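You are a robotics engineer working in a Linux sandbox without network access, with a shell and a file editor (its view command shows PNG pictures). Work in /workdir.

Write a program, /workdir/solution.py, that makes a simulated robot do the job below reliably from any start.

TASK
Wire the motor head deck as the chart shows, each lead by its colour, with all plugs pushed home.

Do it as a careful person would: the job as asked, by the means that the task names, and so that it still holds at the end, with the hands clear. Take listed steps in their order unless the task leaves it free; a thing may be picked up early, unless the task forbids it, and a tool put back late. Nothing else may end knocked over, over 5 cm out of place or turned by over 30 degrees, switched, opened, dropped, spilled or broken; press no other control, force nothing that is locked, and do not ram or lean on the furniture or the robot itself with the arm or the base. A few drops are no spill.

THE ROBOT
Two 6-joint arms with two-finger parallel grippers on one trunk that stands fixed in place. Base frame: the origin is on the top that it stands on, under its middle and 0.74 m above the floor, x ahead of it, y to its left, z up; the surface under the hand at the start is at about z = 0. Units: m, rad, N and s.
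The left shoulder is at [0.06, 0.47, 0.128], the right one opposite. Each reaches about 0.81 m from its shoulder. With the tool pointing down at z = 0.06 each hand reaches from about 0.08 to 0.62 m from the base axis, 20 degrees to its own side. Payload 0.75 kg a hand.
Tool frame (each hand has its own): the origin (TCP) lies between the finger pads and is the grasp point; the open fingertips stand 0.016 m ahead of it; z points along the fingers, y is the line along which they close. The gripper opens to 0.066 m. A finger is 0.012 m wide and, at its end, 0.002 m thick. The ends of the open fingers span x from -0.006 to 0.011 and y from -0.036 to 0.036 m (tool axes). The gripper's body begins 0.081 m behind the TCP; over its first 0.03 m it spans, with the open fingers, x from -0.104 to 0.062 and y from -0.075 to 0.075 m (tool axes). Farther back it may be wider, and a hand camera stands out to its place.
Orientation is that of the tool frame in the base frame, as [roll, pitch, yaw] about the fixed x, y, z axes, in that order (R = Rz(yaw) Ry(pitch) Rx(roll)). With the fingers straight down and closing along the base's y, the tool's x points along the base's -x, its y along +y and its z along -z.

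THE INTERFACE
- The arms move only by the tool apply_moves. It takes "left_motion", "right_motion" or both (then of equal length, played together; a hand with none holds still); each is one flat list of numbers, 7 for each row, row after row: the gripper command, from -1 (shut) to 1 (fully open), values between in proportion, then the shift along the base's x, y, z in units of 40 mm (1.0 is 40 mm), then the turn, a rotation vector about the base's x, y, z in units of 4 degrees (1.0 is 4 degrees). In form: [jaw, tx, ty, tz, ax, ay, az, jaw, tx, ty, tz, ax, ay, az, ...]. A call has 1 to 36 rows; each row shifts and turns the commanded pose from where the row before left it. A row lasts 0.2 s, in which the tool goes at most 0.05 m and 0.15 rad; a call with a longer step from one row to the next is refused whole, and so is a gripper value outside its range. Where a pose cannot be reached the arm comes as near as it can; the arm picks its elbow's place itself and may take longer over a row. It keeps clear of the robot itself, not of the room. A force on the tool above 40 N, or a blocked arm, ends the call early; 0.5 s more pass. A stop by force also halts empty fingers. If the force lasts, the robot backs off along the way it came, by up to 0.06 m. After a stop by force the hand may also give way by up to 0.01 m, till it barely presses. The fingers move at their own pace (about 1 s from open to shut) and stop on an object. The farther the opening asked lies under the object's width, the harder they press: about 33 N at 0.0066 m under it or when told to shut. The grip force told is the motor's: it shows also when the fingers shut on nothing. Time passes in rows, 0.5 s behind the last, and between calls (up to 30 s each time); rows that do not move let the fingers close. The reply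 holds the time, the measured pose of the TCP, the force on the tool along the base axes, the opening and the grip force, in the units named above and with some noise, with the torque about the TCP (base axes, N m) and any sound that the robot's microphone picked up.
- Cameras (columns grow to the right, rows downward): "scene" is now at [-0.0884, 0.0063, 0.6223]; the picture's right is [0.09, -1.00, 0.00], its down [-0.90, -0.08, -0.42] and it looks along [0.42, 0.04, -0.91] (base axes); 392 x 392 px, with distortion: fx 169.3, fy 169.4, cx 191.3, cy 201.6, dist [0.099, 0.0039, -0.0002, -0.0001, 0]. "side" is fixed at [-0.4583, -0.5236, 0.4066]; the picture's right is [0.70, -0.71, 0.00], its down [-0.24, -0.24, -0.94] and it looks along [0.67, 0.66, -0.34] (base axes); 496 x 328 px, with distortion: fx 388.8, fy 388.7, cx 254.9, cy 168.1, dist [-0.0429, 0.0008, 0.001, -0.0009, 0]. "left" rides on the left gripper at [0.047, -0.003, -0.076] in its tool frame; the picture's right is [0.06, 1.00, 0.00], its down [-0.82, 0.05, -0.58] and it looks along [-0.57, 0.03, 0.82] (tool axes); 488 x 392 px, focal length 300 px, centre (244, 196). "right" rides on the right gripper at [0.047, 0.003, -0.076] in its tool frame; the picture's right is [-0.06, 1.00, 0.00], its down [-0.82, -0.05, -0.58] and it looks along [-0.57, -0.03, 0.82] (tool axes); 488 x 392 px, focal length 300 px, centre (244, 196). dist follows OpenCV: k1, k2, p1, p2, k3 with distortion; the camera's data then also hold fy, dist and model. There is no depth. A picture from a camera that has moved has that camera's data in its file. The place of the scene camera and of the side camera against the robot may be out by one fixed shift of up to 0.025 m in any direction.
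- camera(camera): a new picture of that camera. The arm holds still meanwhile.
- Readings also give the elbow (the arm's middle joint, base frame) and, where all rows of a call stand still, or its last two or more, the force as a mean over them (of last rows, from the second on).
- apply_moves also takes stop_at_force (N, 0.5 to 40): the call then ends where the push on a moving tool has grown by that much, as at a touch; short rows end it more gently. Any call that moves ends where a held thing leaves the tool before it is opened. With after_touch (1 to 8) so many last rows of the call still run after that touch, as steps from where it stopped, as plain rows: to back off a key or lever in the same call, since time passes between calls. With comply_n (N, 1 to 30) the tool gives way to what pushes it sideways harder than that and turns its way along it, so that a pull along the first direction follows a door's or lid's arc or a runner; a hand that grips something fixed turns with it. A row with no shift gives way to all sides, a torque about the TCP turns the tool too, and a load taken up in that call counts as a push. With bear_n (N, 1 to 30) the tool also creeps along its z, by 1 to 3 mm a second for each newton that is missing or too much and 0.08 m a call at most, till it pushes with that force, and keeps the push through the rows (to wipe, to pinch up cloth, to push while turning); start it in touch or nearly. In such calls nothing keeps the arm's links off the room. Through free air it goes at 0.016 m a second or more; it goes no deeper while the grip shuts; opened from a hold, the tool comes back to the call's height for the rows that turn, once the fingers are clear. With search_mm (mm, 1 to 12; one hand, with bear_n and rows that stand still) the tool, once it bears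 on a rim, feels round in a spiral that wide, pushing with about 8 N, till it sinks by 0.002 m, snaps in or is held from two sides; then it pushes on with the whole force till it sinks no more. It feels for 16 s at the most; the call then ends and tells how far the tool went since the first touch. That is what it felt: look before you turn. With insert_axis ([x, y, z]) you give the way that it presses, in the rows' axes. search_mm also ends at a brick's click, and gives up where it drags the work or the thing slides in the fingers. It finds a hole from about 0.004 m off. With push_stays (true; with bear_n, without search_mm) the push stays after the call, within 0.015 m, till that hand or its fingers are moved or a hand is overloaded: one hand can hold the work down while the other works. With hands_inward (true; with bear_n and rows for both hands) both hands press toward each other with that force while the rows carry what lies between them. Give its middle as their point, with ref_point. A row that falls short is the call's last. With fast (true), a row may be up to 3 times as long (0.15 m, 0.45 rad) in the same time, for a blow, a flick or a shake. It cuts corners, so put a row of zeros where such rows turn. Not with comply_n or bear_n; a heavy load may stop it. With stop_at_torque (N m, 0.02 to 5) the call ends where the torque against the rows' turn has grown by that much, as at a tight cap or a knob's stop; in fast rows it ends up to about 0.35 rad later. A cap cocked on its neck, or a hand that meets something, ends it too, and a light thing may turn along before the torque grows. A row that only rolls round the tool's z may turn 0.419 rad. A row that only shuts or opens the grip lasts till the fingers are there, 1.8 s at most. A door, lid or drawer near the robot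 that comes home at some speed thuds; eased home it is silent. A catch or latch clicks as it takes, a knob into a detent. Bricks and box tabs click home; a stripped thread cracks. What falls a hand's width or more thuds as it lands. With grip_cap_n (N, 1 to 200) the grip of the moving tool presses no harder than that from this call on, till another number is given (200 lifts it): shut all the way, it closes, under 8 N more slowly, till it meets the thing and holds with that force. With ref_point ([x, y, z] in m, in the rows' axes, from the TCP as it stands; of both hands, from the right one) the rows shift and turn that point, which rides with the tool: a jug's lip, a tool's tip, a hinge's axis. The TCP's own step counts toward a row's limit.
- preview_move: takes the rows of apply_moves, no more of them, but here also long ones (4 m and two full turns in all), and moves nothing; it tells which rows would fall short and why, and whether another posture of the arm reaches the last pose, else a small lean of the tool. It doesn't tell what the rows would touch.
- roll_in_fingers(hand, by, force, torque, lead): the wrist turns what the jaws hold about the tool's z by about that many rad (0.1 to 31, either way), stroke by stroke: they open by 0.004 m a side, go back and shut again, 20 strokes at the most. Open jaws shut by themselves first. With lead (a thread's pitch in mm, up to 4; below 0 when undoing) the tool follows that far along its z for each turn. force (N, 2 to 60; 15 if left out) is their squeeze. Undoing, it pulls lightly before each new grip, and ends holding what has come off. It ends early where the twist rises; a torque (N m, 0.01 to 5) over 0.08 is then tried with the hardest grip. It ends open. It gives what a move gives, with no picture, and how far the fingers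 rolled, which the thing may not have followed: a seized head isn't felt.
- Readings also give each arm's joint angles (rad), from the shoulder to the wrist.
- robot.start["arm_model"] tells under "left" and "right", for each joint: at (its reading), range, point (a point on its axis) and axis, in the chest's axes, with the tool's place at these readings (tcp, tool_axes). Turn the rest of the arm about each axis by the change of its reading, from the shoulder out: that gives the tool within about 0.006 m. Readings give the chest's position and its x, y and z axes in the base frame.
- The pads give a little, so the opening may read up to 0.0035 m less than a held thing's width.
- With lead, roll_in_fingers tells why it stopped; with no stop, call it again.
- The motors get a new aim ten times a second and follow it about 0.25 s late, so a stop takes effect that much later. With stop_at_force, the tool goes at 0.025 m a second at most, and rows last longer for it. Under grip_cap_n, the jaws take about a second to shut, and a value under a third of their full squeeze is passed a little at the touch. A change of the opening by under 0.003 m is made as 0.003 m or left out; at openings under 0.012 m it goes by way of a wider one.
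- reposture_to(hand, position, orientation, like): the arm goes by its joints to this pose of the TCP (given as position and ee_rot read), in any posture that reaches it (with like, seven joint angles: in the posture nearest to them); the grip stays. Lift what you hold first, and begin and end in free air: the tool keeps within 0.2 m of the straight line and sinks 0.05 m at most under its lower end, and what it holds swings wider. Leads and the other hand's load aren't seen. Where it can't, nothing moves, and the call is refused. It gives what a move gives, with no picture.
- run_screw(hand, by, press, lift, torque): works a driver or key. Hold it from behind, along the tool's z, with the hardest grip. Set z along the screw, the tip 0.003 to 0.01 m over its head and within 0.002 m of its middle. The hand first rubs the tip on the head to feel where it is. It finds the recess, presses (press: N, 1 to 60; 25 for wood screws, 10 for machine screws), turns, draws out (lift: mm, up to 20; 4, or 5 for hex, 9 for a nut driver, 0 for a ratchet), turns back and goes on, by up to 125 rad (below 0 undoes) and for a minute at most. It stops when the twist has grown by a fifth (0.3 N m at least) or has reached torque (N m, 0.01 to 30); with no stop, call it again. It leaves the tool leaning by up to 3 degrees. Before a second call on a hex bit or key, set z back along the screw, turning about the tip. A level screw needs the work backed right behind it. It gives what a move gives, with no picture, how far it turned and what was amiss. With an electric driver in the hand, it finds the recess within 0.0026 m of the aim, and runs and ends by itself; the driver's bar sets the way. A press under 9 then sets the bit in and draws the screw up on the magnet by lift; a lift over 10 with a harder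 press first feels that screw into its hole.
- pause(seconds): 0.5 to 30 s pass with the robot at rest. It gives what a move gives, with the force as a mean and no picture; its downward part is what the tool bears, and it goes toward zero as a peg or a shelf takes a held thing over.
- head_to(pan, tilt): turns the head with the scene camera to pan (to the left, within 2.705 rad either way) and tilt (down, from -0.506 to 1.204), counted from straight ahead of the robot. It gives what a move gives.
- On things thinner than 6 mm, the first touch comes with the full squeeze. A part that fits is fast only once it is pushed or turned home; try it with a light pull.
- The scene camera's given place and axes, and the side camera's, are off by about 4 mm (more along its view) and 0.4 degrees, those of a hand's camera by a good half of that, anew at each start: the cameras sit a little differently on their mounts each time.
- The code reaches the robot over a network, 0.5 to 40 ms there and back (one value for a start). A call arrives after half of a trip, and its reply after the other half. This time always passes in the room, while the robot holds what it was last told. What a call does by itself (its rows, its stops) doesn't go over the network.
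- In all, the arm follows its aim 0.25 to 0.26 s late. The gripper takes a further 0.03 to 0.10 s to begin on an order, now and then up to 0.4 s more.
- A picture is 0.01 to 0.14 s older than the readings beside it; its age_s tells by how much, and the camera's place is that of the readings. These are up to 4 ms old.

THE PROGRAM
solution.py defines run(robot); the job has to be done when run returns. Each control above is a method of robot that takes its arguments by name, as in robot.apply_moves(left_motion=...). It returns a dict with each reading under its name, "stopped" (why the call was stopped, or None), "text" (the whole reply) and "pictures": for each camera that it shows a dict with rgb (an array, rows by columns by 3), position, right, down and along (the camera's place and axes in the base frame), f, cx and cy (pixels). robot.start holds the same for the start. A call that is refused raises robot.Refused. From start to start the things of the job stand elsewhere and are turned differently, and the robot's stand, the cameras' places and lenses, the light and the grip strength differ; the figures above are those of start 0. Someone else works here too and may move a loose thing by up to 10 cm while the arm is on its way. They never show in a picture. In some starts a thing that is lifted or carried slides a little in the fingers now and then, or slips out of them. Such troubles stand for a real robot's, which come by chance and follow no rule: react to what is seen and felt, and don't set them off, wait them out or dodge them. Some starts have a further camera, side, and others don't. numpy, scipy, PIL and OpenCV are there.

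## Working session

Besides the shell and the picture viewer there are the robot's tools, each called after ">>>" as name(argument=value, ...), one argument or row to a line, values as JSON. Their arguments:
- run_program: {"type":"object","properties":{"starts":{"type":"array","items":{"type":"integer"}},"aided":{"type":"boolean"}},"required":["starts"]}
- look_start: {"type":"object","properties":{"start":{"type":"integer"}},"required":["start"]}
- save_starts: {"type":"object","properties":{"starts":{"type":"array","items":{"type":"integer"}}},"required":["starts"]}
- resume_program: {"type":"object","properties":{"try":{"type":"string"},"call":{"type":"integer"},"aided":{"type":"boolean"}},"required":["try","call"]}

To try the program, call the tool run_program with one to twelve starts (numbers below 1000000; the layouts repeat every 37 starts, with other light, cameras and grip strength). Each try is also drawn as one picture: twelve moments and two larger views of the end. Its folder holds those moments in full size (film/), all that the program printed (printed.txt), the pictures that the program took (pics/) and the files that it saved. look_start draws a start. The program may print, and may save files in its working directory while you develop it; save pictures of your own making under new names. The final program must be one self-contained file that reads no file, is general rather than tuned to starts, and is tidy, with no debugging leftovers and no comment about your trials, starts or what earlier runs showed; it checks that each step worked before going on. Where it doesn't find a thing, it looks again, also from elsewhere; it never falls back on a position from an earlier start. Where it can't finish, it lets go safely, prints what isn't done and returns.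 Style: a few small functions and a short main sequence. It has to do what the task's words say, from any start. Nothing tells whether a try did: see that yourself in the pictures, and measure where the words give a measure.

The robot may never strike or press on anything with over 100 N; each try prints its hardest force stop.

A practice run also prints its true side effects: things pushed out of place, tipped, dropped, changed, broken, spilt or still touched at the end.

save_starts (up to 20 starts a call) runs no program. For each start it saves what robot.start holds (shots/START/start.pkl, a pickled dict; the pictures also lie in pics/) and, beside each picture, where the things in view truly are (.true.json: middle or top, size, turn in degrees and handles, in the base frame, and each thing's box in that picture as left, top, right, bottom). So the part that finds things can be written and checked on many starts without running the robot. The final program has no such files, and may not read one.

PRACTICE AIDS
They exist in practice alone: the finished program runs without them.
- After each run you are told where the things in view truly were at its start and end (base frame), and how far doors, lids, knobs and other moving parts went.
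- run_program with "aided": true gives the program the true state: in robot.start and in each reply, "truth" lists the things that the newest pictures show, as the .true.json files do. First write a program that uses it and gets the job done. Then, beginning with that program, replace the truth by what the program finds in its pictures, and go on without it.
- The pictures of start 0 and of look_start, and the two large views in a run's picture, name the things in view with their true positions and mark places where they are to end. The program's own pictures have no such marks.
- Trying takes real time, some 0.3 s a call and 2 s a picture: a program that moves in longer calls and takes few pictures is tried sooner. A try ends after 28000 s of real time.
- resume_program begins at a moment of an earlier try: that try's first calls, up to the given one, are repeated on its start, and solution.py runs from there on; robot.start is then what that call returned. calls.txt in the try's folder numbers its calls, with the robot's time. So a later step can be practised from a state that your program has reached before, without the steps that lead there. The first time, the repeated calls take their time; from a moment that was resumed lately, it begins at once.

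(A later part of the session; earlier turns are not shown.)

```bash
cd /workdir && cat src/g_plug.py src/h_job.py
```

```text
# ---------------------------------------------------------------- carrying a plug to its socket

def gap(points, *line):
    """The least distance, seen from above, between the points and a line with corners."""
    along = np.concatenate([np.linspace(a, b, 40) for a, b in zip(line, line[1:])])
    return min((np.linalg.norm((along - point)[:, :2], axis=1).min() for point in points), default=1)


def choose_pose(arm, deck, socket, held, anchor, tried):
    """The hand's pose at the socket that keeps the fingers off other plugs, and the cord, on its way to its anchor, off the sockets."""
    def merit(pose):
        loop = place - 0.03 * level(heading_of(pose))
        again = sum(np.cos(heading_of(pose) - heading_of(other)) > 0.8 for other in tried)
        facing = level(heading_of(pose)) @ level(bearing(arm.shoulder - place))
        cord_room = min(gap(empty, place, loop, anchor), 0.015) + 2 * min(gap([place], loop, anchor), 0.026)
        return 10 * deck.finger_room(pose, socket) + cord_room + 0.004 * facing - 0.04 * again

    place, empty = deck.sockets[socket], [other for name, other in deck.sockets.items() if name not in {*deck.filled, socket}]
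    return max(socket_poses(arm, deck, socket, held), key=merit)


def raised_pose(arm, place, height, like):
    """The hand high over that place, tipped toward its shoulder, with its wrist rolled as in the other pose."""
    for lower, lean in itertools.product((0, 0.03, 0.06), (30, 45, 60)):
        pose = hand_pose(bearing(arm.shoulder - place), -lean * DEG, np.r_[place[:2], height - lower], PAD)
        if arm.reaches(pose):
            return arm.tool(np.r_[arm.joints(pose)[:5], arm.joints(like)[5]])
    raise Trouble("the lead cannot be lifted high enough")


def lay_out(arm, deck, lead, pose, spot):
    """Lifts the lead till it hangs free, and lays its other plug down at the spot, pin outward, on the way to the pose."""
    outward, start = unit((spot - pose[:3, 3]) * [1, 1, 0]), arm.tool()[:3, 3]
    spot = spot + 0.04 * level(heading_of(pose))
    if deck.covers(start):
        arm.move(raised_pose(arm, start, lead.length + 0.11, pose), step=0.02)
    arm.move(raised_pose(arm, spot + 0.025 * outward, lead.length + 0.08, pose), step=0.025)
    arm.play(rest=5)
    keep_scene(arm, "hang")
    check_grip(arm)
    arm.move(raised_pose(arm, spot + 0.025 * outward, lead.length + 0.025, pose), raised_pose(arm, spot - 0.04 * outward, lead.length - 0.03, pose),
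             shifted(pose, 0.06 * Z + 0.015 * outward), step=0.02)


def carry_over(arm, deck, socket, held, pose, anchor):
    """Carries a lead's second plug past the first, which stays behind the fingers, and on till the cord trails it; then back over its socket."""
    def over(start, direction, *distances):
        stops = (shifted(pose, np.r_[(start + far * direction)[:2], 0.11] - place) for far in distances)
        return [stop for stop in stops if deck.suits(arm, stop)][:1]

    place, here, ahead = deck.sockets[socket], carry(arm.tool(), held[:3, 3]), level(heading_of(pose))
    onward = level(bearing(place - anchor))
    beyond = over(place, unit(onward + 0.3 * ahead), 0.075, 0.06, 0.045, 0.03)
    note("beyond", [round(np.linalg.norm((stop - pose)[:2, 3]) / MM) for stop in beyond])
    arm.move(shifted(arm.tool(), (0.1 - here[2]) * Z), *over(here, ahead, 0), *over(anchor, ahead, 0.07, 0.05, 0.03), *beyond, *beyond, shifted(pose, 0.06 * Z))


# ---------------------------------------------------------------- plugging in and out

def depth(arm, deck, socket, tip):
    return deck.sockets[socket][2] - carry(arm.tool(), tip)[2]


def sweep(arm, pose, *heights):
    """Lowers the plug over the socket to each height in turn, and leads it round there to push cords out from under it."""
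    circle = [0 * X, *(0.013 * level(angle) for angle in np.linspace(0, 2.4 * np.pi, 13) + heading_of(pose)), 0 * X]
    arm.move(*(shifted(pose, height * Z + aside) for height in heights for aside in circle))


def probe(arm, deck, socket, tip, pose):
    """Sets the pin down at the pose and leans on it lightly; tells whether it sinks in."""
    for height in (0.009, 0.006, 0.003):
        arm.move(shifted(pose, height * Z))
    arm.press([shifted(pose, -MM * Z)], 0 * Z, tip)
    axes = turn(heading_of(pose) * Z)
    text = [(carry(arm.tool(), tip) - carry(pose, tip)) @ axes / MM]
    for push in (7, 7, 8, 10, 12):
        before = depth(arm, deck, socket, tip)
        arm.press([arm.tool()], -push * Z, tip)
        text += [(carry(arm.tool(), tip) - carry(pose, tip)) @ axes / MM, arm.force @ axes]
        if depth(arm, deck, socket, tip) > 0.005 or depth(arm, deck, socket, tip) < before + MM and arm.force[2] > 7.5:
            break
    note("probe", "YES" if depth(arm, deck, socket, tip) > 0.004 else "NO ", *text, true_plug(arm, arm.colour))
    return depth(arm, deck, socket, tip) > 0.004


def feel_for_socket(arm, deck, socket, held, pose):
    """Looks for the hole and probes there till the pin goes in; tells whether it did."""
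    tip, place = held[:3, 3], deck.sockets[socket]
    sweep(arm, pose, 0.045, 0.034, 0.024)
    arm.move(shifted(pose, 0.014 * Z))
    view = arm.look()
    keep(view=view.pose, tool=view.tool, mount=view.mount, tag="over", colour=arm.colour, socket=socket, held=held)
    check_grip(arm)
    clear, hole = see_hole(view, place)
    note("over", socket, round(float(clear), 2), (hole - place)[:2] / MM, true_plug(arm, arm.colour))
    aim = (hole if clear > 0.6 else place) - place
    sweep(arm, shifted(pose, aim), 0.014, 0.004)
    return any(probe(arm, deck, socket, tip, shifted(pose, aim + turn(heading_of(pose) * Z)[:, :2] @ aside * MM))
               for aside in ((0, 0), (0, 0), (-1.5, 0), (1.5, 0), (0, 1.3), (0, -1.3), (-3, 0), (3, 0), (0, 0)))


def push_home(arm, deck, socket, tip):
    """Pushes straight down, harder and harder, till the plug has snapped in and is seated; tells whether it did."""
    home, push = shifted(arm.tool(), (depth(arm, deck, socket, tip) - PIN) * Z), -8 * Z
    for _ in range(9):
        enough = 20 if "snap" in arm.heard else 35
        if not arm.press([home], push, tip):
            break
        note("push", push, (carry(arm.tool(), tip) - deck.sockets[socket]) / MM, arm.force)
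        if arm.force[2] > enough or depth(arm, deck, socket, tip) > PIN + 0.006:
            break
        push = push + 0.5 * arm.force * [1, 1, 0] - min(7, 37 - arm.force[2]) * Z
    arm.press([arm.tool()], -2 * Z, tip)
    return "snap" in arm.heard


def clear_of(pose):
    """The way of the open fingers from a standing plug."""
    return shifted(pose, 0.025 * Z - 0.02 * pose[:3, 2]), shifted(pose, 0.06 * Z - 0.04 * pose[:3, 2])


def let_go(arm):
    arm.grip(0.02)
    arm.move(*clear_of(arm.tool()))


def pull_out(arm, deck, socket, tip):
    """Pulls the held plug straight up, harder and harder, till it is free."""
    start = arm.tool()
    for pull in range(4, 36, 7):
        if depth(arm, deck, socket, tip) > 0.005:
            arm.press([shifted(start, 0.004 * Z)], pull * Z, tip)
    arm.press([shifted(start, 0.035 * Z)], 0 * Z, tip, step=0.02)
    arm.retrim()


def grip_standing(arm, deck, socket):
    """Grips the plug that stands in the socket; gives the place of its tip in the hand."""
    held, before = held_pose(best_slant(arm, deck, socket)), deck.filled[socket]
    pose = shifted(max(socket_poses(arm, deck, socket, held), key=lambda pose: 500 * deck.finger_room(pose, socket) + pose[:2, 0] @ before[:2, 0]), -PIN * Z)
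    near, far = clear_of(pose)
    arm.opening = 0.021
    travel(arm, deck, far, 0.17)
    arm.settle(near, PAD)
    arm.press([pose], 0 * Z, PAD, step=0.01)
    arm.grip(0, 3)
    note("unplug", (arm.tool() - pose)[:3, 3] / MM, arm.width / MM)
    if not 0.0085 < arm.width < 0.013:
        let_go(arm)
        raise Trouble(f"the plug in {socket} could not be gripped")
    return carry(np.linalg.inv(arm.tool()), deck.sockets[socket] - PIN * Z) * [1, 0, 1]


def unplug(arm, deck, socket):
    """Takes a plug out of its socket again; one that will not come is pushed back home."""
    arm.heard = ""
    for _ in range(3):
        pull_out(arm, deck, socket, grip_standing(arm, deck, socket))
        if "pop" in arm.heard:
            note("pulled", true_plug(arm, arm.colour))
            del deck.filled[socket]
            return
        let_go(arm)
    push_home(arm, deck, socket, grip_standing(arm, deck, socket))
    let_go(arm)
    raise Trouble(f"the plug did not come out of {socket}")


def plug_in(arm, deck, lead, socket, held, lane):
    """Brings the held plug into the socket and lets go of it once it is home."""
    first, tried = [deck.sockets[name] for name in lead.sockets if name in deck.filled], []
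    for attempt in range(4):
        check_grip(arm)
        if attempt:
            held = measure_held(arm, deck, lane.angles[0])
        held = stand_up(arm, deck, socket, held, lane.angles)
        pose = choose_pose(arm, deck, socket, held, first[0] if first else lane.spot, tried)
        note("route", round(np.degrees(heading_of(pose) - bearing(arm.shoulder - deck.sockets[socket]) + np.pi) % 360 - 180))
        if first:
            carry_over(arm, deck, socket, held, pose, first[0])
        else:
            lay_out(arm, deck, lead, pose, lane.spot)
        lead.place, arm.heard = lane.spot, ""
        home = feel_for_socket(arm, deck, socket, held, pose) and push_home(arm, deck, socket, held[:3, 3])
        keep_view(arm, "home" if home else "failed", colour=arm.colour, socket=socket, held=held)
        note("HOME" if home else "FAILED", true_plug(arm, arm.colour))
        if home:
            deck.filled[socket] = pose
            return let_go(arm)
        pull_out(arm, deck, socket, held[:3, 3])
        tried.append(pose)
    raise Trouble(f"the plug did not go into {socket}")


def lay_down(arm, deck, spot):
    """Puts what the hand may hold on the bench at the spot, and lifts the hand."""
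    if arm.opening == 0 and arm.width > 0.001:
        outward = unit(spot - deck.middle)
        pose = hand_pose(bearing(outward), 15 * DEG, spot - 0.02 * outward + 0.04 * Z)
        travel(arm, deck, pose, 0.14 if deck.covers(arm.tool()[:3, 3]) else 0.08)
    arm.grip(0.025)
    rise(arm, 0.15)


# ---------------------------------------------------------------- the job

def connect(arms, deck, lead):
    """Puts one more plug of this lead into a socket, or brings the lead to where that can be done."""
    arm = arms[int(lead.place[1] < deck.middle[1])]
    arm.colour = lead.colour  # dev
    near, far = sorted(lead.sockets, key=lambda name: (name not in deck.filled, np.linalg.norm(deck.sockets[name] - deck.rim(100 * DEG * arm.side))))
    begun = near in deck.filled
    make_way(arms, arm)
    lane = Lane(arm, deck, lead, near)
    places = [lead.place, *sorted(search_places(deck, arm), key=lambda place: np.linalg.norm(place - lead.place))[:2 if begun else 6]]
    note("=====", lead.colour, far if begun else near, "misses", lead.misses)

    def benches():
        return itertools.chain([lane.bench], (survey(arm, deck, place) for place in places))

    plug = find_loose(arm, deck, lead, benches(), BenchView.plugs) if lead.misses % 4 < 3 else None
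    try:
        if plug is not None:
            lead.place = carry(plug, -0.03 * X)
            plug_in(arm, deck, lead, far if begun else near, take(arm, deck, lead, plug), lane)
        elif begun:
            unplug(arm, deck, near)
            plug_in(arm, deck, lead, near, measure_held(arm, deck, lane.angles[0]), lane)
        elif (cord := find_loose(arm, deck, lead, benches(), BenchView.cords)) is not None:
            shift_lead(arm, deck, lead, cord, lane.spot)
        else:
            lead.place = None
            find_leads(arms, deck, [lead])
            raise Trouble("it was not where it had been")
        lead.misses = 0
    finally:
        lay_down(arm, deck, lane.spot)


def unfinished(deck, leads):
    return [lead for lead in leads if not set(lead.sockets) <= set(deck.filled)]


def wire(arms, deck, lead):
    """Works on one lead till both its plugs are home, a few tries at most."""
    for _ in range(9):
        try:
            if unfinished(deck, [lead]) and lead.place is not None:
                connect(arms, deck, lead)
        except Trouble as trouble:
            note("TROUBLE", trouble)
            print(f"The {lead.colour} lead needs another try: {trouble}.")
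            lead.misses += 1


def check_sockets(arms, deck):
    """Looks at the deck from four places; a socket whose hole shows twice has lost its plug."""
    holes = []
    for arm, back in itertools.product(arms, (0.06, 0.01)):
        make_way(arms, arm)
        arm.opening = OPEN
        travel(arm, deck, looking_pose(arm, deck.middle + [-back, 0.03 * arm.side, 0.28], deck.middle + [-0.03, 0, 0.04], np.pi), 0.2)
        view = arm.look()
        keep(view=view.pose, tool=view.tool, tag="final")
        note("check", np.array([see_hole(view, place)[0] for place in deck.sockets.values()]))
        holes += [name for name, place in deck.sockets.items() if see_hole(view, place)[0] > 0.82]
    deck.filled = {name: pose for name, pose in deck.filled.items() if holes.count(name) < 2}


def wire_deck(arms, deck, leads):
    """Wires the leads, those that lie in the way beside the deck first, and comes back to any that is left."""
    for _ in range(3):
        find_leads(arms, deck, unfinished(deck, leads))
        found = [lead for lead in unfinished(deck, leads) if lead.place is not None]
        note({l.colour: (deck.local(l.place)[:2] / MM).round().tolist() for l in found})
        for lead in sorted(found, key=lambda lead: np.linalg.norm((abs(deck.local(lead.place)) - DISC_RADIUS * Y) * [0.5, 1, 0])):
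            wire(arms, deck, lead)
        check_sockets(arms, deck)
        if not unfinished(deck, leads):
            return
    raise Trouble("no plug is home in " + ", ".join(name for name in SOCKETS if name not in deck.filled))


def run(robot):
    arms = [Arm(robot, "left", 1), Arm(robot, "right", -1)]
    try:
        make_way(arms)
        deck = Deck(calibrate(arms, find_deck(robot)))
        keep(deck=deck.pose, errors=[a.errors for a in arms])
        leads = [Lead(colour, sockets, deck) for colour, sockets in read_chart(arms, deck).items()]
        wire_deck(arms, deck, leads)
        last_look(arms, deck)  # dev
        print("Done: every plug has snapped home as the chart shows.")
    except (Trouble, robot.Refused) as trouble:
        print(f"Not done: {trouble}.")
    with contextlib.suppress(Trouble, robot.Refused):
        make_way(arms)
```

```bash
cd /workdir && ls -d src_v* && cat src/c_deck.py src/d_cal.py src/d_room.py
```

```text
src_v1
src_v2
src_v3
src_v4
src_v5
src_v6
src_v7


# ---------------------------------------------------------------- the deck

DISC_RADIUS, DISC_TOP = 0.148, 0.0142
BLOCKS = {"MAINS": np.array([[-60.4, 22.9, 0], [-22.9, 121.7, 40.3]]) * MM,
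          "MOTOR": np.array([[11.2, 6.4, 0], [49.2, 106.4, 54.3]]) * MM,
          "SWITCH": np.array([[-120.3, -35.1, 0], [-82.9, 36.3, 44.4]]) * MM,
          "BOARD": np.array([[-51.9, -109.0, 0], [35.2, -33.8, 40.4]]) * MM}
MOTOR_BODY = np.array([[45, -5, 0], [120, 70, 70]]) * MM
SOCKETS = {f"{block} {name}": np.r_[BLOCKS[block][:, :2].mean(0) + np.array([x, y]) * MM, BLOCKS[block][1, 2]]
           for block, name, x, y in [("MAINS", "L", 0, 32), ("MAINS", "N", 0, 0), ("MAINS", "E", 0, -32),
                                     ("MOTOR", "E", 0, 32), ("MOTOR", "A", 0, 0), ("MOTOR", "B", 0, -32),
                                     ("SWITCH", "IN", 0, 17), ("SWITCH", "OUT", 0, -17), ("BOARD", "A", 23, 17),
                                     ("BOARD", "B", 23, -17), ("BOARD", "L", -23, 17), ("BOARD", "N", -23, -17)]}
CORNERS = np.array([[x, y, top] for (x0, y0, _), (x1, y1, top) in BLOCKS.values() for x, y in ((x0, y0), (x1, y1))])
OPEN_FINGERS = [np.array([(0, 158), (140, 116), (156, 120), (160, 166), (80, 392), (0, 392)]),
                np.array([(488, 158), (346, 116), (330, 120), (326, 166), (400, 392), (488, 392)])]
RED, GREEN, LIGHT, DARK, RING = range(5)


def sample(image, pixels, how=cv2.INTER_LINEAR):
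    return cv2.remap(image, pixels[..., 0].astype("f4"), pixels[..., 1].astype("f4"), how, borderValue=0)


def deck_edges():
    """Points on the deck's edges, each with its direction, its kind of contrast and the normals of its two faces."""
    edges = []
    for block, kind in (("SWITCH", RED), ("BOARD", GREEN), ("MAINS", LIGHT)):
        (x0, y0, _), (x1, y1, top) = BLOCKS[block]
        corners, normals = np.array([(x0, y0, 0), (x1, y0, 0), (x1, y1, 0), (x0, y1, 0)]), [-Y, X, Y, -X]
        for i in range(4):
            a, b, high, low = corners[i], corners[(i + 1) % 4], top * Z, DISC_TOP * Z
            for start, end, face, count in ((a + high, b + high, Z, 12), (b + low, a + low, -Z, 6), (b + high, b + low, normals[(i + 1) % 4], 4)):
                edges += [(start + (end - start) * (k + 0.5) / count, end - start, kind, face, normals[i]) for k in range(count)]
    edges += [(level(a) * DISC_RADIUS + DISC_TOP * Z, level(a + np.pi / 2), DARK, Z, level(a)) for a in np.arange(90) * 4 * DEG]
    for name, place in SOCKETS.items():
        radius, kind = (2.2 * MM, DARK) if name.startswith("MAINS") else (2.6 * MM, RING)
        edges += [(place + level(a) * radius, level(a + np.pi / 2), kind, Z, -Z) for a in np.arange(8) * 45 * DEG]
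    points, along, kinds, face, other = map(np.array, zip(*edges))
    return points, along / np.linalg.norm(along, axis=1)[:, None], kinds, face, other


EDGES = deck_edges()


def hidden(points, eye):
    """Which points of the deck its blocks hide from the eye."""
    covered = np.zeros(len(points), bool)
    for low, high in [*BLOCKS.values(), MOTOR_BODY]:
        a, b = (low + MM - points) / (eye - points + 1e-9), (high - MM - points) / (eye - points + 1e-9)
        covered |= np.maximum(np.minimum(a, b).max(1), 0) < np.maximum(a, b).min(1)
    return covered


def outline(view, camera):
    """The deck's outline points that this camera pose (deck axes) shows: points, kinds, pixels and inward normals."""
    points, along, kinds, face, other = EDGES
    to_eye = camera[:3, 3] - points
    front = (face * to_eye).sum(1) > 0
    keep = (front != ((other * to_eye).sum(1) > 0)) & (to_eye @ camera[:3, 2] < -0.03) & ~hidden(points, camera[:3, 3])
    pixels = view.project(points[keep], camera)
    tangent = view.project((points + along * MM)[keep], camera) - pixels
    tangent *= np.where(front[keep], 1, -1)[:, None] / (np.linalg.norm(tangent, axis=1)[:, None] + 1e-9)
    return points[keep], kinds[keep], pixels, tangent[:, ::-1] * [1, -1]


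def contrasts(rgb):
    r, g, b = cv2.split(rgb.astype("f4"))
    light = np.log((r + g + b) / 3 + 25)
    return [2 * (r - g) / (r + g + 40), 3 * (g - r) / (r + g + 40), 0.8 * light, -0.8 * light, 1.5 * light]


def free_part(view):
    free = cv2.fillPoly(np.ones(view.rgb.shape[:2], "f4"), OPEN_FINGERS, 0)
    return cv2.erode(free, np.ones((5, 5)), borderValue=0)


def nudged(pose, step):
    return frame(turn(step[:3]) @ pose[:3, :3], pose[:3, 3] + step[3:])


def coarse_cameras(view, camera, layers, free):
    """Camera poses near the given one, at which the deck's outline lies best on the picture's edges."""
    slopes = [[cv2.Sobel(cv2.GaussianBlur(layer, (0, 0), 2.5), -1, *way, scale=1.5) * free for way in ((1, 0), (0, 1))] for layer in layers[:RING]]
    shifts, found = np.array(list(itertools.product(range(-48, 49, 4), repeat=2))), []
    for roll, ahead in itertools.product(np.arange(-6, 7, 3) * DEG, (-0.01, 0, 0.01)):
        trial = camera @ frame(turn(roll * Z), ahead * Z)
        _, kinds, pixels, normals = outline(view, trial)
        score = np.zeros(len(shifts))
        for kind in set(kinds) - {RING}:
            at, normal = pixels[kinds == kind, None] + shifts, normals[kinds == kind]
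            score += np.tanh(sample(slopes[kind][0], at) * normal[:, :1] + sample(slopes[kind][1], at) * normal[:, 1:]).sum(0)
        right, down = shifts[score.argmax()] / 330
        found.append((score.max(), trial @ frame(turn([down, -right, 0]))))
    return [pose for _, pose in sorted(found, key=lambda item: -item[0])[:3]]


def edge_offsets(layers, free, kinds, pixels, normals, spread):
    """How far along its normal each outline point finds its edge, and how clearly."""
    steps = np.arange(-3 * spread - 2, 3 * spread + 2.1, 0.5)
    at = pixels[:, None] + steps[:, None] * normals[:, None]
    strength = np.zeros(at.shape[:2])
    for kind in set(kinds):
        line = sample(layers[kind], at[kinds == kind])
        if kind != RING:
            strength[kinds == kind, 2:-2] = line[:, 4:] - line[:, :-4]
        elif spread <= 2:
            strength[kinds == kind, 3:-3] = line[:, 3:-3] - np.maximum(line[:, 6:], line[:, :-6])
    strength = (np.maximum(strength, 0) * sample(free, at, cv2.INTER_NEAREST)) ** 4
    weight = strength / (0.15**4 + strength.max(1, keepdims=True)) * np.exp(-0.5 * (steps / spread) ** 2)
    total = weight.sum(1) + 1e-9
    return weight @ steps / total, total / (total + 0.5)


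def fit_camera(view, camera, layers, free, doubt, spreads=(6, 4, 4, 3, 2, 2, 1.5, 1.5, 1, 1, 1)):
    """Pulls the camera's pose till the deck's outline lies on the edges; also gives how many points agree."""
    moved = np.zeros(6)
    for spread in spreads:
        points, kinds, pixels, normals = outline(view, camera)
        offsets, clear = edge_offsets(layers, free, kinds, pixels, normals, spread)
        slope = np.array([((view.project(points, nudged(camera, d)) - pixels) * normals).sum(1) for d in np.eye(6) * 1e-5]).T / 1e-5
        weight = 2 * clear / (spread**2 + (1.5 * offsets) ** 2)
        step = np.linalg.solve(slope.T * weight @ slope + np.diag(doubt**-2), slope.T * weight @ offsets - moved / doubt**2)
        camera, moved = nudged(camera, step), moved + step
    return (clear / (1 + 2 * offsets**2)).sum(), camera


def track_deck(view, deck):
    """The camera's pose in the deck's axes, from an open hand's picture, and how many outline points agree."""
    layers, free = contrasts(view.rgb), free_part(view)
    sharp = [cv2.GaussianBlur(layer, (0, 0), 0.7) for layer in layers]
    starts = coarse_cameras(view, np.linalg.inv(deck) @ view.pose, layers, free)
    return max((fit_camera(view, start, sharp, free, np.repeat([0.07, 0.012], 3)) for start in starts), key=lambda fit: fit[0])


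def patches(view, mask):
    """Middle and area, on the level of the blocks' tops, of each solid patch of the mask."""
    size = 2 * int(0.005 * view.focal / view.pose[2, 3] + 0.5) + 1
    mask = cv2.morphologyEx(cv2.morphologyEx(mask.astype("u1"), cv2.MORPH_OPEN, np.ones((2, 2))), cv2.MORPH_CLOSE, np.ones((3, 3)))
    found = []
    for contour in cv2.findContours(cv2.morphologyEx(mask, cv2.MORPH_OPEN, np.ones((size, size))), cv2.RETR_EXTERNAL, cv2.CHAIN_APPROX_NONE)[0]:
        moments = cv2.moments(cv2.convexHull(view.on_level(contour[:, 0], 0.035)[:, :2].astype("f4")))
        if moments["m00"] > 5e-4:
            found.append((np.array([moments["m10"], moments["m01"], 0]) / moments["m00"], moments["m00"]))
    return found


def rough_deck(view):
    """The deck's pose from its red and its green block, or None."""
    red, green = contrasts(cv2.GaussianBlur(view.rgb, (0, 0), 0.7))[:2]
    switch, board = (BLOCKS[name].mean(0) * [1, 1, 0] for name in ("SWITCH", "BOARD"))
    best, deck = 12, None
    for (a, area_a), (b, area_b) in itertools.product(patches(view, red > 0.55), patches(view, (green > 0.3) & (view.rgb[..., 1] > view.rgb[..., 2]))):
        misfit = ((np.linalg.norm(b - a) - np.linalg.norm(board - switch)) / 0.01) ** 2 + (np.log([area_a / 0.0028, area_b / 0.0065]) ** 2).sum() / 0.15
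        if misfit < best and np.linalg.norm(a) < 0.6:
            axes = turn((np.arctan2(*(b - a)[1::-1]) - np.arctan2(*(board - switch)[1::-1])) * Z)
            best, deck = misfit, frame(axes, (a + b) / 2 - axes @ (switch + board) / 2)
    return deck


# ---------------------------------------------------------------- calibration

def looking_pose(arm, eye, target, heading):
    """The tool's pose that points its camera from the eye at the target, drawn toward the shoulder till it is in reach."""
    for back in np.arange(0, 0.4, 0.02):
        place = eye + unit((SHOULDER * [1, arm.side, 1] - eye) * [1, 1, 0]) * back
        along = unit(target - place)
        right = unit(np.cross(along, level(heading)))
        pose = frame(np.c_[right, np.cross(along, right), along], place) @ np.linalg.inv(arm.mount())
        if arm.reaches(pose):
            return pose
    raise Trouble("no place to look from")


def park(arm):
    arm.move(hand_pose(np.pi - arm.side * 45 * DEG, 0, np.array([0.22, 0.36 * arm.side, 0.24])))


def adjust(arms, deck, sightings):
    """Fits the arms' joint and camera errors and the deck's pose to all sightings of the deck."""
    doubt = np.r_[np.array([2, 2, 2, 4, 3, 4, 0.25, 0.25, 0.25]) * DEG, np.array([2, 2, 3]) * MM]

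    def misfit(x):
        pose, rows = frame(turn(x[2] * Z), [x[0], x[1], 0]), [x[3:] / np.tile(doubt, len(arms))]
        for arm, view, camera in sightings:
            errors = x[3:].reshape(-1, 12)[arms.index(arm)]
            eye = arm.tool(view.q, errors) @ np.linalg.inv(chain(view.q, arm.side)[0]) @ view.given @ frame(turn(errors[6:9]), errors[9:])
            gap = carry(np.linalg.inv(eye) @ pose, CORNERS) - carry(np.linalg.inv(camera), CORNERS)
            rows.append((gap / [1.5 * MM, 1.5 * MM, 2 * MM]).ravel())
        return np.concatenate(rows)

    start = np.r_[deck[:2, 3], turn_of(deck[:3, :3])[2], np.ravel([arm.errors for arm in arms])]
    x = least_squares(misfit, start, loss="soft_l1", f_scale=2, x_scale=0.01, ftol=1e-4).x
    for arm, errors in zip(arms, x[3:].reshape(-1, 12)):
        arm.errors = errors
    return frame(turn(x[2] * Z), [x[0], x[1], 0])


def find_deck(robot):
    for pan, tilt in ((0, 1.1), (0.3, 1.2), (-0.3, 1.2), (0, 0.8)):
        robot.head_to(pan=pan, tilt=tilt)
        deck = rough_deck(View(robot.camera(camera="scene")["pictures"]["scene"]))
        if deck is not None:
            return deck
    raise Trouble("the deck was not found")


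def calibrate(arms, deck):
    """Each hand looks at the deck from several sides, which tells where the deck and the hands truly are."""
    sightings = []
    for arm in arms:
        seen = 0
        for swing, aside, height in ((90, 0.05, 0.3), (90, 0.17, 0.2), (135, 0.1, 0.24), (180, 0.06, 0.25), (45, 0.03, 0.24), (0, 0.13, 0.22), (-45, 0.08, 0.25), (-80, 0.08, 0.24)):
            heading, middle = np.pi - arm.side * swing * DEG, deck[:3, 3] + [-0.02, 0, 0.03]
            eye = np.maximum(middle + level(heading) * aside + height * Z, [0.1, -1, 0])
            arm.move(looking_pose(arm, eye, middle - level(heading) * 0.02, heading))
            view = arm.look()
            guesses = [deck] if seen else [deck, rough_deck(view)]
            agree, camera = max((track_deck(view, guess) for guess in guesses if guess is not None), key=lambda fit: fit[0])
            note("calib", arm.name, round(agree), ((view.pose @ np.linalg.inv(camera))[:3, 3] - deck[:3, 3]) / MM)
            if agree > 70:
                sightings.append((arm, view, camera))
                deck, seen = adjust(arms, deck, sightings), seen + 1
        park(arm)
        if seen < 4:
            raise Trouble(f"the {arm.name} hand did not see the deck")
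    return deck


# ---------------------------------------------------------------- room for the hands

PIN, BODY, CONE, THICK = np.array([14, 24, 9, 11]) * MM
CLAMPS = np.radians([60, -60, 140, -140])
# The chart's lean, the height of its drawing's middle, and the card's corners in the drawing's axes.
CHART_LEAN, CHART_HEIGHT, CARD = 59 * DEG, 0.11, np.array([[-0.128, -0.27], [0.19, 0.135]])
HAND = np.array([[x, side * y, z] for side in (-1, 0, 1) for x, y, z in (
    (-0.104, 0.035, -0.105), (-0.104, 0.035, -0.16), (-0.06, 0.04, -0.081), (0.062, 0.04, -0.081), (0.075, 0.04, -0.11),
    (-0.03, 0.075, -0.081), (0.03, 0.075, -0.081), (0.025, 0.03, -0.045), (-0.025, 0.03, -0.045))])


class Deck:
    """The deck where it stands, the chart behind it, and which of its sockets have been filled."""

    def __init__(self, pose):
        self.pose, self.middle, self.chart, self.filled = pose, pose[:3, 3], None, {}
        self.sockets = {name: carry(pose, place) for name, place in SOCKETS.items()}

    def local(self, places):
        return carry(np.linalg.inv(self.pose), places)

    def rim(self, angle, beyond=0.0):
        return carry(self.pose, level(angle) * (DISC_RADIUS + beyond))

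    def covers(self, places, margin=0.0):
        """Which places lie over the disc or over one of its clamps."""
        local = self.local(places)
        over = np.hypot(local[..., 0], local[..., 1]) < DISC_RADIUS + margin
        for angle in CLAMPS:
            over |= (abs(local @ level(angle) - DISC_RADIUS) < 0.02 + margin) & (abs(local @ level(angle + np.pi / 2)) < 0.011 + margin)
        return over

    def headroom(self, pose):
        """How far the hand's body stays above the bench, the wired deck and the robot's own parts."""
        places = carry(pose, HAND)
        x, y, z = self.local(places).T
        tops = [self.covers(places, 0.005) * 0.025, (np.hypot(places[:, 0] + 0.14 * z, places[:, 1]) < 0.05) * 0.6,
                (np.hypot(places[:, 0] - SHOULDER[0], abs(places[:, 1]) - SHOULDER[1]) < 0.085) * 0.2]
        for (x0, y0, _), (x1, y1, top) in [*BLOCKS.values(), MOTOR_BODY]:
            tops.append(((x0 - 0.005 < x) & (x < x1 + 0.005) & (y0 - 0.005 < y) & (y < y1 + 0.005)) * (top + BODY))
        return (z - np.max(tops, axis=0)).min()

    def finger_room(self, pose, socket):
        """How far, up to a safe distance, the fingers stay from the other plugs' tops when they push one home from this pose."""
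        tops = [carry(np.linalg.inv(pose), self.sockets[name] + (PIN + BODY + CONE) * Z) for name in self.filled if name != socket]
        return min([0.006] + [max(abs(x) - 0.018, abs(y) - 0.023) for x, y, _ in tops])

    def clears_chart(self, pose, margin=0.02):
        """Whether the hand's body stays in front of the chart, over it or beside it."""
        places = carry(pose, HAND)
        _, along, before = carry(np.linalg.inv(self.chart), places).T
        beside = (along < CARD[0, 1] - 2 * margin) | (along > CARD[1, 1] + 2 * margin)
        return np.all((before > margin) | beside | (places[:, 2] > carry(self.chart, CARD[1, 0] * X)[2] + 2 * margin))

    def suits(self, arm, *poses):
        return all(arm.reaches(pose) and self.headroom(pose) > 0.002 and self.clears_chart(pose) for pose in poses)


def rise(arm, height):
    pose = arm.tool()
    if pose[2, 3] < height - 0.003:
        arm.move(shifted(pose, (height - pose[2, 3]) * Z))


def travel(arm, deck, pose, height):
    """Up to that height, over and down to the pose; round the front of the chart if that stands in the way."""
    up, over = (shifted(end, max(height - end[2, 3], 0) * Z) for end in (arm.tool(), pose))
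    ways = []
    for farthest in (1, 0.35, 0.3, 0.25, 0.2, 0.15):
        stops = [arm.tool(), up, *(shifted(end, min(farthest - end[0, 3], 0) * X) for end in (up, over)), over, pose]
        way = arm.way([stop for last, stop in zip(stops, stops[1:-1]) if abs(stop - last).max() > 0.005] + [pose], 0.035)
        ways.append((sum(not deck.clears_chart(arm.tool(q)) for q in way), way))
        if not ways[-1][0]:
            break
    note("detour", [n for n, _ in ways]) if ways[0][0] else None
    arm.move(way=min(ways, key=lambda way: way[0])[1])


def make_way(arms, arm=None):
    """Parks every hand but this one at its own side."""
    for other in arms:
        if other is not arm and other.side * other.tool()[1, 3] < 0.3:
            rise(other, 0.18)
            park(other)
```

```bash
cd /workdir && cat src/e_see.py src/e_t_chart.py
```

```text
# ---------------------------------------------------------------- seeing the leads

PAD, GRIP = np.array([-0.001, 0, 0.01]), 0.032
# Red over green, blue over green, and green, as logarithms relative to the bench top: in shade, in glare, and their spread.
TINTS = {"brown": [(0.55, -0.25, -1.25), (0.24, 0.01, -0.4), (0.09, 0.1, 0.26)], "black": [(-0.03, 0.08, -1.7), (-0.04, 0.14, -0.65), (0.09, 0.08, 0.22)],
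         "blue": [(-0.55, 0.9, -0.9), (-0.3, 0.65, -0.3), (0.18, 0.18, 0.4)], "green": [(-1.05, -0.75, -0.3), (-0.75, -0.45, 0.15), (0.2, 0.18, 0.4)],
         "red": [(1.3, 0.1, -1.35), (0.7, 0.1, -0.5), (0.18, 0.13, 0.35)], "white": [(-0.04, 0.13, 0.12), (-0.06, 0.17, 0.35), (0.07, 0.065, 0.15)]}
BARE, ROUGHLY_BARE = [(0, 0, -0.3), (0, 0, 0), (0.08, 0.07, 0.3)], [(0, 0, -0.01), (0, 0, 0), (0.21, 0.3, 0.8)]
# Half the width along the length.
PLUG_SHAPE = [-BODY / 2 - CONE, -BODY / 2, 1e-5 - BODY / 2, BODY / 2, BODY / 2 + 1e-5], [2 * MM, 3.9 * MM, THICK / 2, THICK / 2, -MM]
CORD_SHAPE = [0], [1.8 * MM]


def tints(rgb):
    r, g, b = cv2.split(np.log(cv2.GaussianBlur(rgb.astype("f4"), (0, 0), 0.6) + 12))
    return np.dstack([r - g, b - g, g])


def bench_tint(seen):
    return np.median(seen[seen[..., 2] >= np.median(seen[..., 2])], axis=0)


def likeness(relative, tint):
    shade, glare, spread = np.array(tint, "f4")
    away, line = (relative - shade) / spread, (glare - shade) / spread
    return np.exp(-0.5 * ((away - np.clip(away @ line / (line @ line), 0, 1)[..., None] * line) ** 2).sum(-1)).astype("f4")


def shades(seen, shown, size):
    """The bench top's tint behind each pixel, with its soft shadows but without what lies on it."""
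    usual = bench_tint(seen[shown > 0] if shown.any() else seen)
    weight = cv2.erode(shown * likeness(seen - usual, ROUGHLY_BARE) ** 2, np.ones((5, 5)))
    return usual + cv2.GaussianBlur((seen - usual) * weight[..., None], (0, 0), size) / (cv2.GaussianBlur(weight, (0, 0), size)[..., None] + 0.05)


def flat_grid(along, across, cell):
    x, y = np.meshgrid(np.arange(-along, along + cell / 2, cell), np.arange(-across, across + cell / 2, cell))
    return np.dstack([x, y, 0 * x])


class BenchView:
    """An open hand's picture of the bench: where the bench shows, and what lies on it."""

    def __init__(self, view, deck):
        self.view, seen = view, tints(view.rgb)
        pixels = np.indices(seen.shape[1::-1]).T.reshape(-1, 2)
        floor = view.on_level(pixels, 0)
        x, y, _ = deck.local(floor).T
        covered = deck.covers(floor, MM) | deck.covers(view.on_level(pixels, DISC_TOP), MM)
        self.shown = free_part(view) * ~covered.reshape(seen.shape[:2])
        relative = seen - shades(seen, self.shown, 0.01 * view.focal / view.pose[2, 3])
        self.bare = likeness(relative, BARE)
        before_chart = ((x < 0.17) | (abs(y) > 0.33)).reshape(seen.shape[:2])
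        likes = np.array([likeness(relative, tint) for tint in TINTS.values()])
        self.like = dict(zip(TINTS, np.minimum(1.3 * likes, 1) * (likes == likes.max(0)) * self.shown * before_chart))
        self.middle = view.on_level([view.centre], THICK / 2)[0]

    def at(self, image, pose, along, across, cell=MM):
        return sample(image, self.view.project(carry(pose, flat_grid(along, across, cell))))

    def clutter(self, pose, along, across, but=None):
        """How much of this patch is covered, but for the lead of that colour; what the picture does not show counts a little."""
        free = self.bare if but is None else self.bare + cv2.dilate(self.like[but], np.ones((5, 5)))
        return np.where(self.at(self.shown, pose, along, across) > 0.5, self.at(free, pose, along, across) < 0.2, 0.1).mean()

    def match(self, colour, shape, length, centre, reach, headings, cell):
        """Scores and poses of the shape wherever it fits near the centre, the best first."""
        x, y, _ = np.moveaxis(flat_grid(length, 0.012, cell), 2, 0)
        mask, found = np.clip((np.interp(x, *shape) - abs(y)) / cell + 0.5, 0, 1).astype("f4"), []
        for heading in headings:
            pose = frame(turn(heading * Z), centre)
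            patch = self.at(self.like[colour], pose, reach + length, reach + 0.012, cell)
            grain = (np.indices(patch.shape).sum(0) % 2 * 0.16).astype("f4")
            scores = cv2.matchTemplate(patch + grain, mask, cv2.TM_CCOEFF_NORMED)
            peaks = (scores > 0.5) & (scores == cv2.dilate(scores, np.ones((9, 9))))
            found += [(score, pose @ frame(origin=middle)) for score, middle in zip(scores[peaks], flat_grid(reach, reach, cell)[peaks])]
        return sorted((fit for fit in found if self.at(self.shown, fit[1], 0.016, 0.008, 0.008).all()), key=lambda fit: -fit[0])

    def plugs(self, colour, centre=None, reach=0.21):
        """The score and the pose, with x toward the pin, of each plug of this colour that lies near the centre."""
        plugs = []
        for _, pose in self.match(colour, PLUG_SHAPE, 0.03, self.middle if centre is None else centre, reach, np.arange(24) * 15 * DEG, 1.5 * MM):
            if len(plugs) < 4 and all(np.any(abs(carry(np.linalg.inv(other), pose[:3, 3])) > [0.025, 0.009, 1]) for _, other in plugs):
                headings = heading_of(pose) + np.arange(-10, 11, 2) * DEG
                plugs += self.match(colour, PLUG_SHAPE, 0.03, pose[:3, 3], 3 * MM, np.r_[headings, headings + np.pi], 0.5 * MM)[:1]
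        return [plug for plug in plugs if plug[0] > 0.68]

    def cords(self, colour, centre=None, reach=0.21):
        """The same for straight stretches of its cord."""
        centre = (self.middle if centre is None else centre) * [1, 1, 0] + 2 * MM * Z
        return self.match(colour, CORD_SHAPE, 0.015, centre, reach, np.arange(24) * 15 * DEG, MM)


def see_hole(view, place):
    """How clearly the picture shows a socket's hole near this place, and where."""
    radius = np.linalg.norm(flat_grid(3 * MM, 3 * MM, 0.2 * MM), axis=2) / MM
    ring = np.interp(radius, [1.7, 2.3, 2.8, 3.1], [-1, 1, 1, 0]).astype("f4")
    patch = sample(np.log(view.rgb.min(2).astype("f4") + 30), view.project(place + flat_grid(7 * MM, 7 * MM, 0.2 * MM)))
    scores = np.nan_to_num(cv2.matchTemplate(patch, ring, cv2.TM_CCOEFF_NORMED, mask=(radius < 3).astype("f4")), posinf=0)
    return scores.max(), place + flat_grid(4 * MM, 4 * MM, 0.2 * MM).reshape(-1, 3)[scores.argmax()]


def held_pose(slant, tilt=0.0):
    """Pose in the tool's axes of a well-gripped plug's tip, x along the plug, when it slants from the fingers toward the camera."""
    axes = turn(tilt * X) @ turn((slant - np.pi / 2) * Y) @ np.diag([1, -1, -1])
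    return frame(axes, PAD + axes[:, 0] * GRIP)


def slant_of(held):
    return np.arctan2(held[0, 0], held[2, 0])


def held_outline(on_edge):
    """Weighted points on the silhouette of a plug held by its faces or its edges, measured from its tip: right, left, upper and lower."""
    def line(start, end, count, weight):
        return np.c_[np.linspace(start, end, count) * MM, np.full(count, weight / count)]

    half, flank, outer, inner, heel = (6.6, 1, 3.1, 4.7, -2.3) if on_edge else (5.4, 4, 5.2, 5.2, -3.5)
    right, left = (np.r_[line((-15.5, half * s, flank), (-17.5, half * s, flank), 3, 0.4), line((-6, 1.65 * s, 0), (-2, 1.65 * s, 0), 3, 0.6),
                         line((-42, 3.2 * s, 0), (-46.3, 2.5 * s, 0), 5, 0.7)] for s in (-1, 1))
    upper = np.r_[line((-14.3, -4, outer), (-14.3, -2.4, inner), 3, 0.75), line((-14.3, 4, outer), (-14.3, 2.4, inner), 3, 0.75),
                  line((-0.3, -0.5, 1.2), (-0.3, 0.5, 1.2), 3, 1.2)]
    lower = np.r_[line((-38.3, -4.8, heel), (-38.3, 4.8, heel), 2, 0.8), line((-46.8, -2.1, -1.3), (-46.8, 2.1, -1.3), 2, 0.6)]
    return right, left, upper, lower


def silhouette_maps(views):
    """How clearly an edge runs through each pixel with bare bench to its right, left, above and below, in the pictures that show most of it."""
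    seen = np.array([tints(view.rgb) for view in views])
    bare = likeness(seen - bench_tint(seen[:, 30:115, 190:300]), ROUGHLY_BARE)
    barest = cv2.GaussianBlur(bare.transpose(1, 2, 0), (0, 0), 1).argmax(2)
    share = cv2.GaussianBlur(np.eye(len(views), dtype="f4")[barest], (0, 0), 1.5).transpose(2, 0, 1)
    smooth, maps = cv2.GaussianBlur(sum(view.rgb * part[..., None] for view, part in zip(views, share)), (0, 0), 0.7), []
    for right, down in ((1, 0), (-1, 0), (0, -1), (0, 1)):
        slope = np.linalg.norm(cv2.Sobel(smooth, -1, abs(right), abs(down), scale=0.125), axis=2)
        peak = cv2.dilate(slope, np.ones((1 + 6 * abs(down), 1 + 6 * abs(right))))
        maps.append(slope / (peak + 5) * np.roll((bare * share).sum(0), (-3 * down, -3 * right), (0, 1)))
    return maps


def see_held(views, camera, width):
    """How well a plug's silhouette fits between the fingers in these pictures, and its pose there."""
    def search(maps, near, usual, cell, reach):
        middle, axes = carry(near, -PIN * X), usual[:3, :3]
        ray = unit(middle - camera[:3, 3])
        steps = np.stack(np.meshgrid(*(np.arange(-n, n + 1) for n in reach)), -1).reshape(-1, 3) * cell * MM
        tips, facing = middle + steps @ [unit(np.cross(Y, ray)), Y, ray] + PIN * axes[:, 0], [1, 1, np.clip(4 * ray @ axes[:, 0], -1, 1)]
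        score = sum(sample(edges, views[0].project(tips[:, None] + (part[:, :3] * facing) @ axes.T, camera)) @ part[:, 3] for edges, part in zip(maps, outline))
        score -= (((tips - usual[:3, 3]) @ axes / [0.01, 0.008, 0.006] + [0.15, 0, 0]) ** 2).sum(1)
        return score.max(), frame(axes, tips[score.argmax()])

    sharp, outline = silhouette_maps(views), held_outline(width > 0.011)
    soft = [cv2.GaussianBlur(edges, (0, 0), 1.3) * 1.5 for edges in sharp]
    rough = sorted((search(soft, usual, usual, (0.7, 0.7, 2), (14, 4, 4)) for usual in map(held_pose, np.arange(4, 110, 5) * DEG)), key=lambda fit: -fit[0])
    score, held = max((search(sharp, held, held_pose(slant_of(held) + more * DEG, tilt * DEG), (0.25, 0.25, 0.8), (3, 3, 3))
                       for _, held in rough[:3] for more in (-3, -1.5, 0, 1.5, 3) for tilt in (-4, -2, 0, 2, 4)), key=lambda fit: fit[0])
    return score, shifted(held, MM * unit((camera - held)[:3, 3]))


# ---------------------------------------------------------------- reading the chart

DOTS = 0.85 * np.array(list(SOCKETS.values())) * [1, 1, 0]
INKS = {"brown": (0.42, 0.23, 0.16), "black": (0.15, 0.15, 0.15), "blue": (0.16, 0.28, 0.63),
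        "green": (0.2, 0.62, 0.24), "red": (0.73, 0.17, 0.16), "white": (0.95, 0.95, 0.95)}


def find_diagram(view, deck, ink):
    """The pose of the chart's drawing of the deck, found by the dots on its sockets."""
    away = np.linalg.norm(flat_grid(0.11, 0.11, 2 * MM)[:, :, None] - DOTS, axis=3).min(2)
    dots = np.interp(away / MM, [3, 6, 9, 30, 31], [1, 0, -0.15, -0.1, 0]).astype("f4")
    found = []
    for behind, yaw in itertools.product(np.arange(0.15, 0.34, 0.01), np.arange(-24, 25, 3) * DEG):
        pose = frame(turn(yaw * Z) @ turn(-CHART_LEAN * Y), deck.middle + [behind, 0, CHART_HEIGHT])
        scores = cv2.matchTemplate(sample(ink, view.project(carry(pose, flat_grid(0.15, 0.31, 2 * MM)))), dots, cv2.TM_CCORR)
        found.append((scores.max(), pose @ frame(origin=flat_grid(0.04, 0.2, 2 * MM).reshape(-1, 3)[scores.argmax()])))
    return max(found, key=lambda fit: fit[0])[1]


def see_chart(view, deck):
    """The pose of the chart's drawing, and for each colour the sockets that it marks with it."""
    rgb = cv2.GaussianBlur(view.rgb.astype("f4") + 1, (0, 0), 0.8)
    relative = rgb / cv2.morphologyEx(rgb, cv2.MORPH_CLOSE, np.ones((25, 25)))
    ink = cv2.morphologyEx(1 - relative.min(2), cv2.MORPH_OPEN, np.ones((5, 5))) * free_part(view)
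    pose, wiring = find_diagram(view, deck, ink), {colour: [] for colour in INKS}
    pixels = view.project(carry(pose, DOTS))[None]
    for socket, dot, shown in zip(SOCKETS, sample(relative, pixels)[0], sample(free_part(view), pixels)[0]):
        colour = min(INKS, key=lambda colour: np.linalg.norm(dot - INKS[colour]))
        if shown and np.linalg.norm(dot - INKS[colour]) < 0.3:
            wiring[colour].append(socket)
    return pose, wiring


def read_chart(arms, deck):
    """Notes where the chart stands; gives, for each colour, the two sockets that it joins."""
    for arm in arms:
        make_way(arms, arm)
        middle = deck.middle + [0.26, 0.05, CHART_HEIGHT]
        for aside in (0, 0, 0.02, -0.02):
            eye = np.array([deck.middle[0] - 0.03, middle[1] + aside, 0.32])
            arm.move(looking_pose(arm, eye, middle + [0, aside, -0.05], np.pi))
            view = arm.look()
            keep(view=view.pose, tool=view.tool, tag="chart")
            deck.chart, wiring = see_chart(view, deck)
            note("chart", wiring)
            if all(len(sockets) == 2 for sockets in wiring.values()):
                return wiring
            middle = deck.chart[:3, 3]
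    raise Trouble("the chart could not be read")
```

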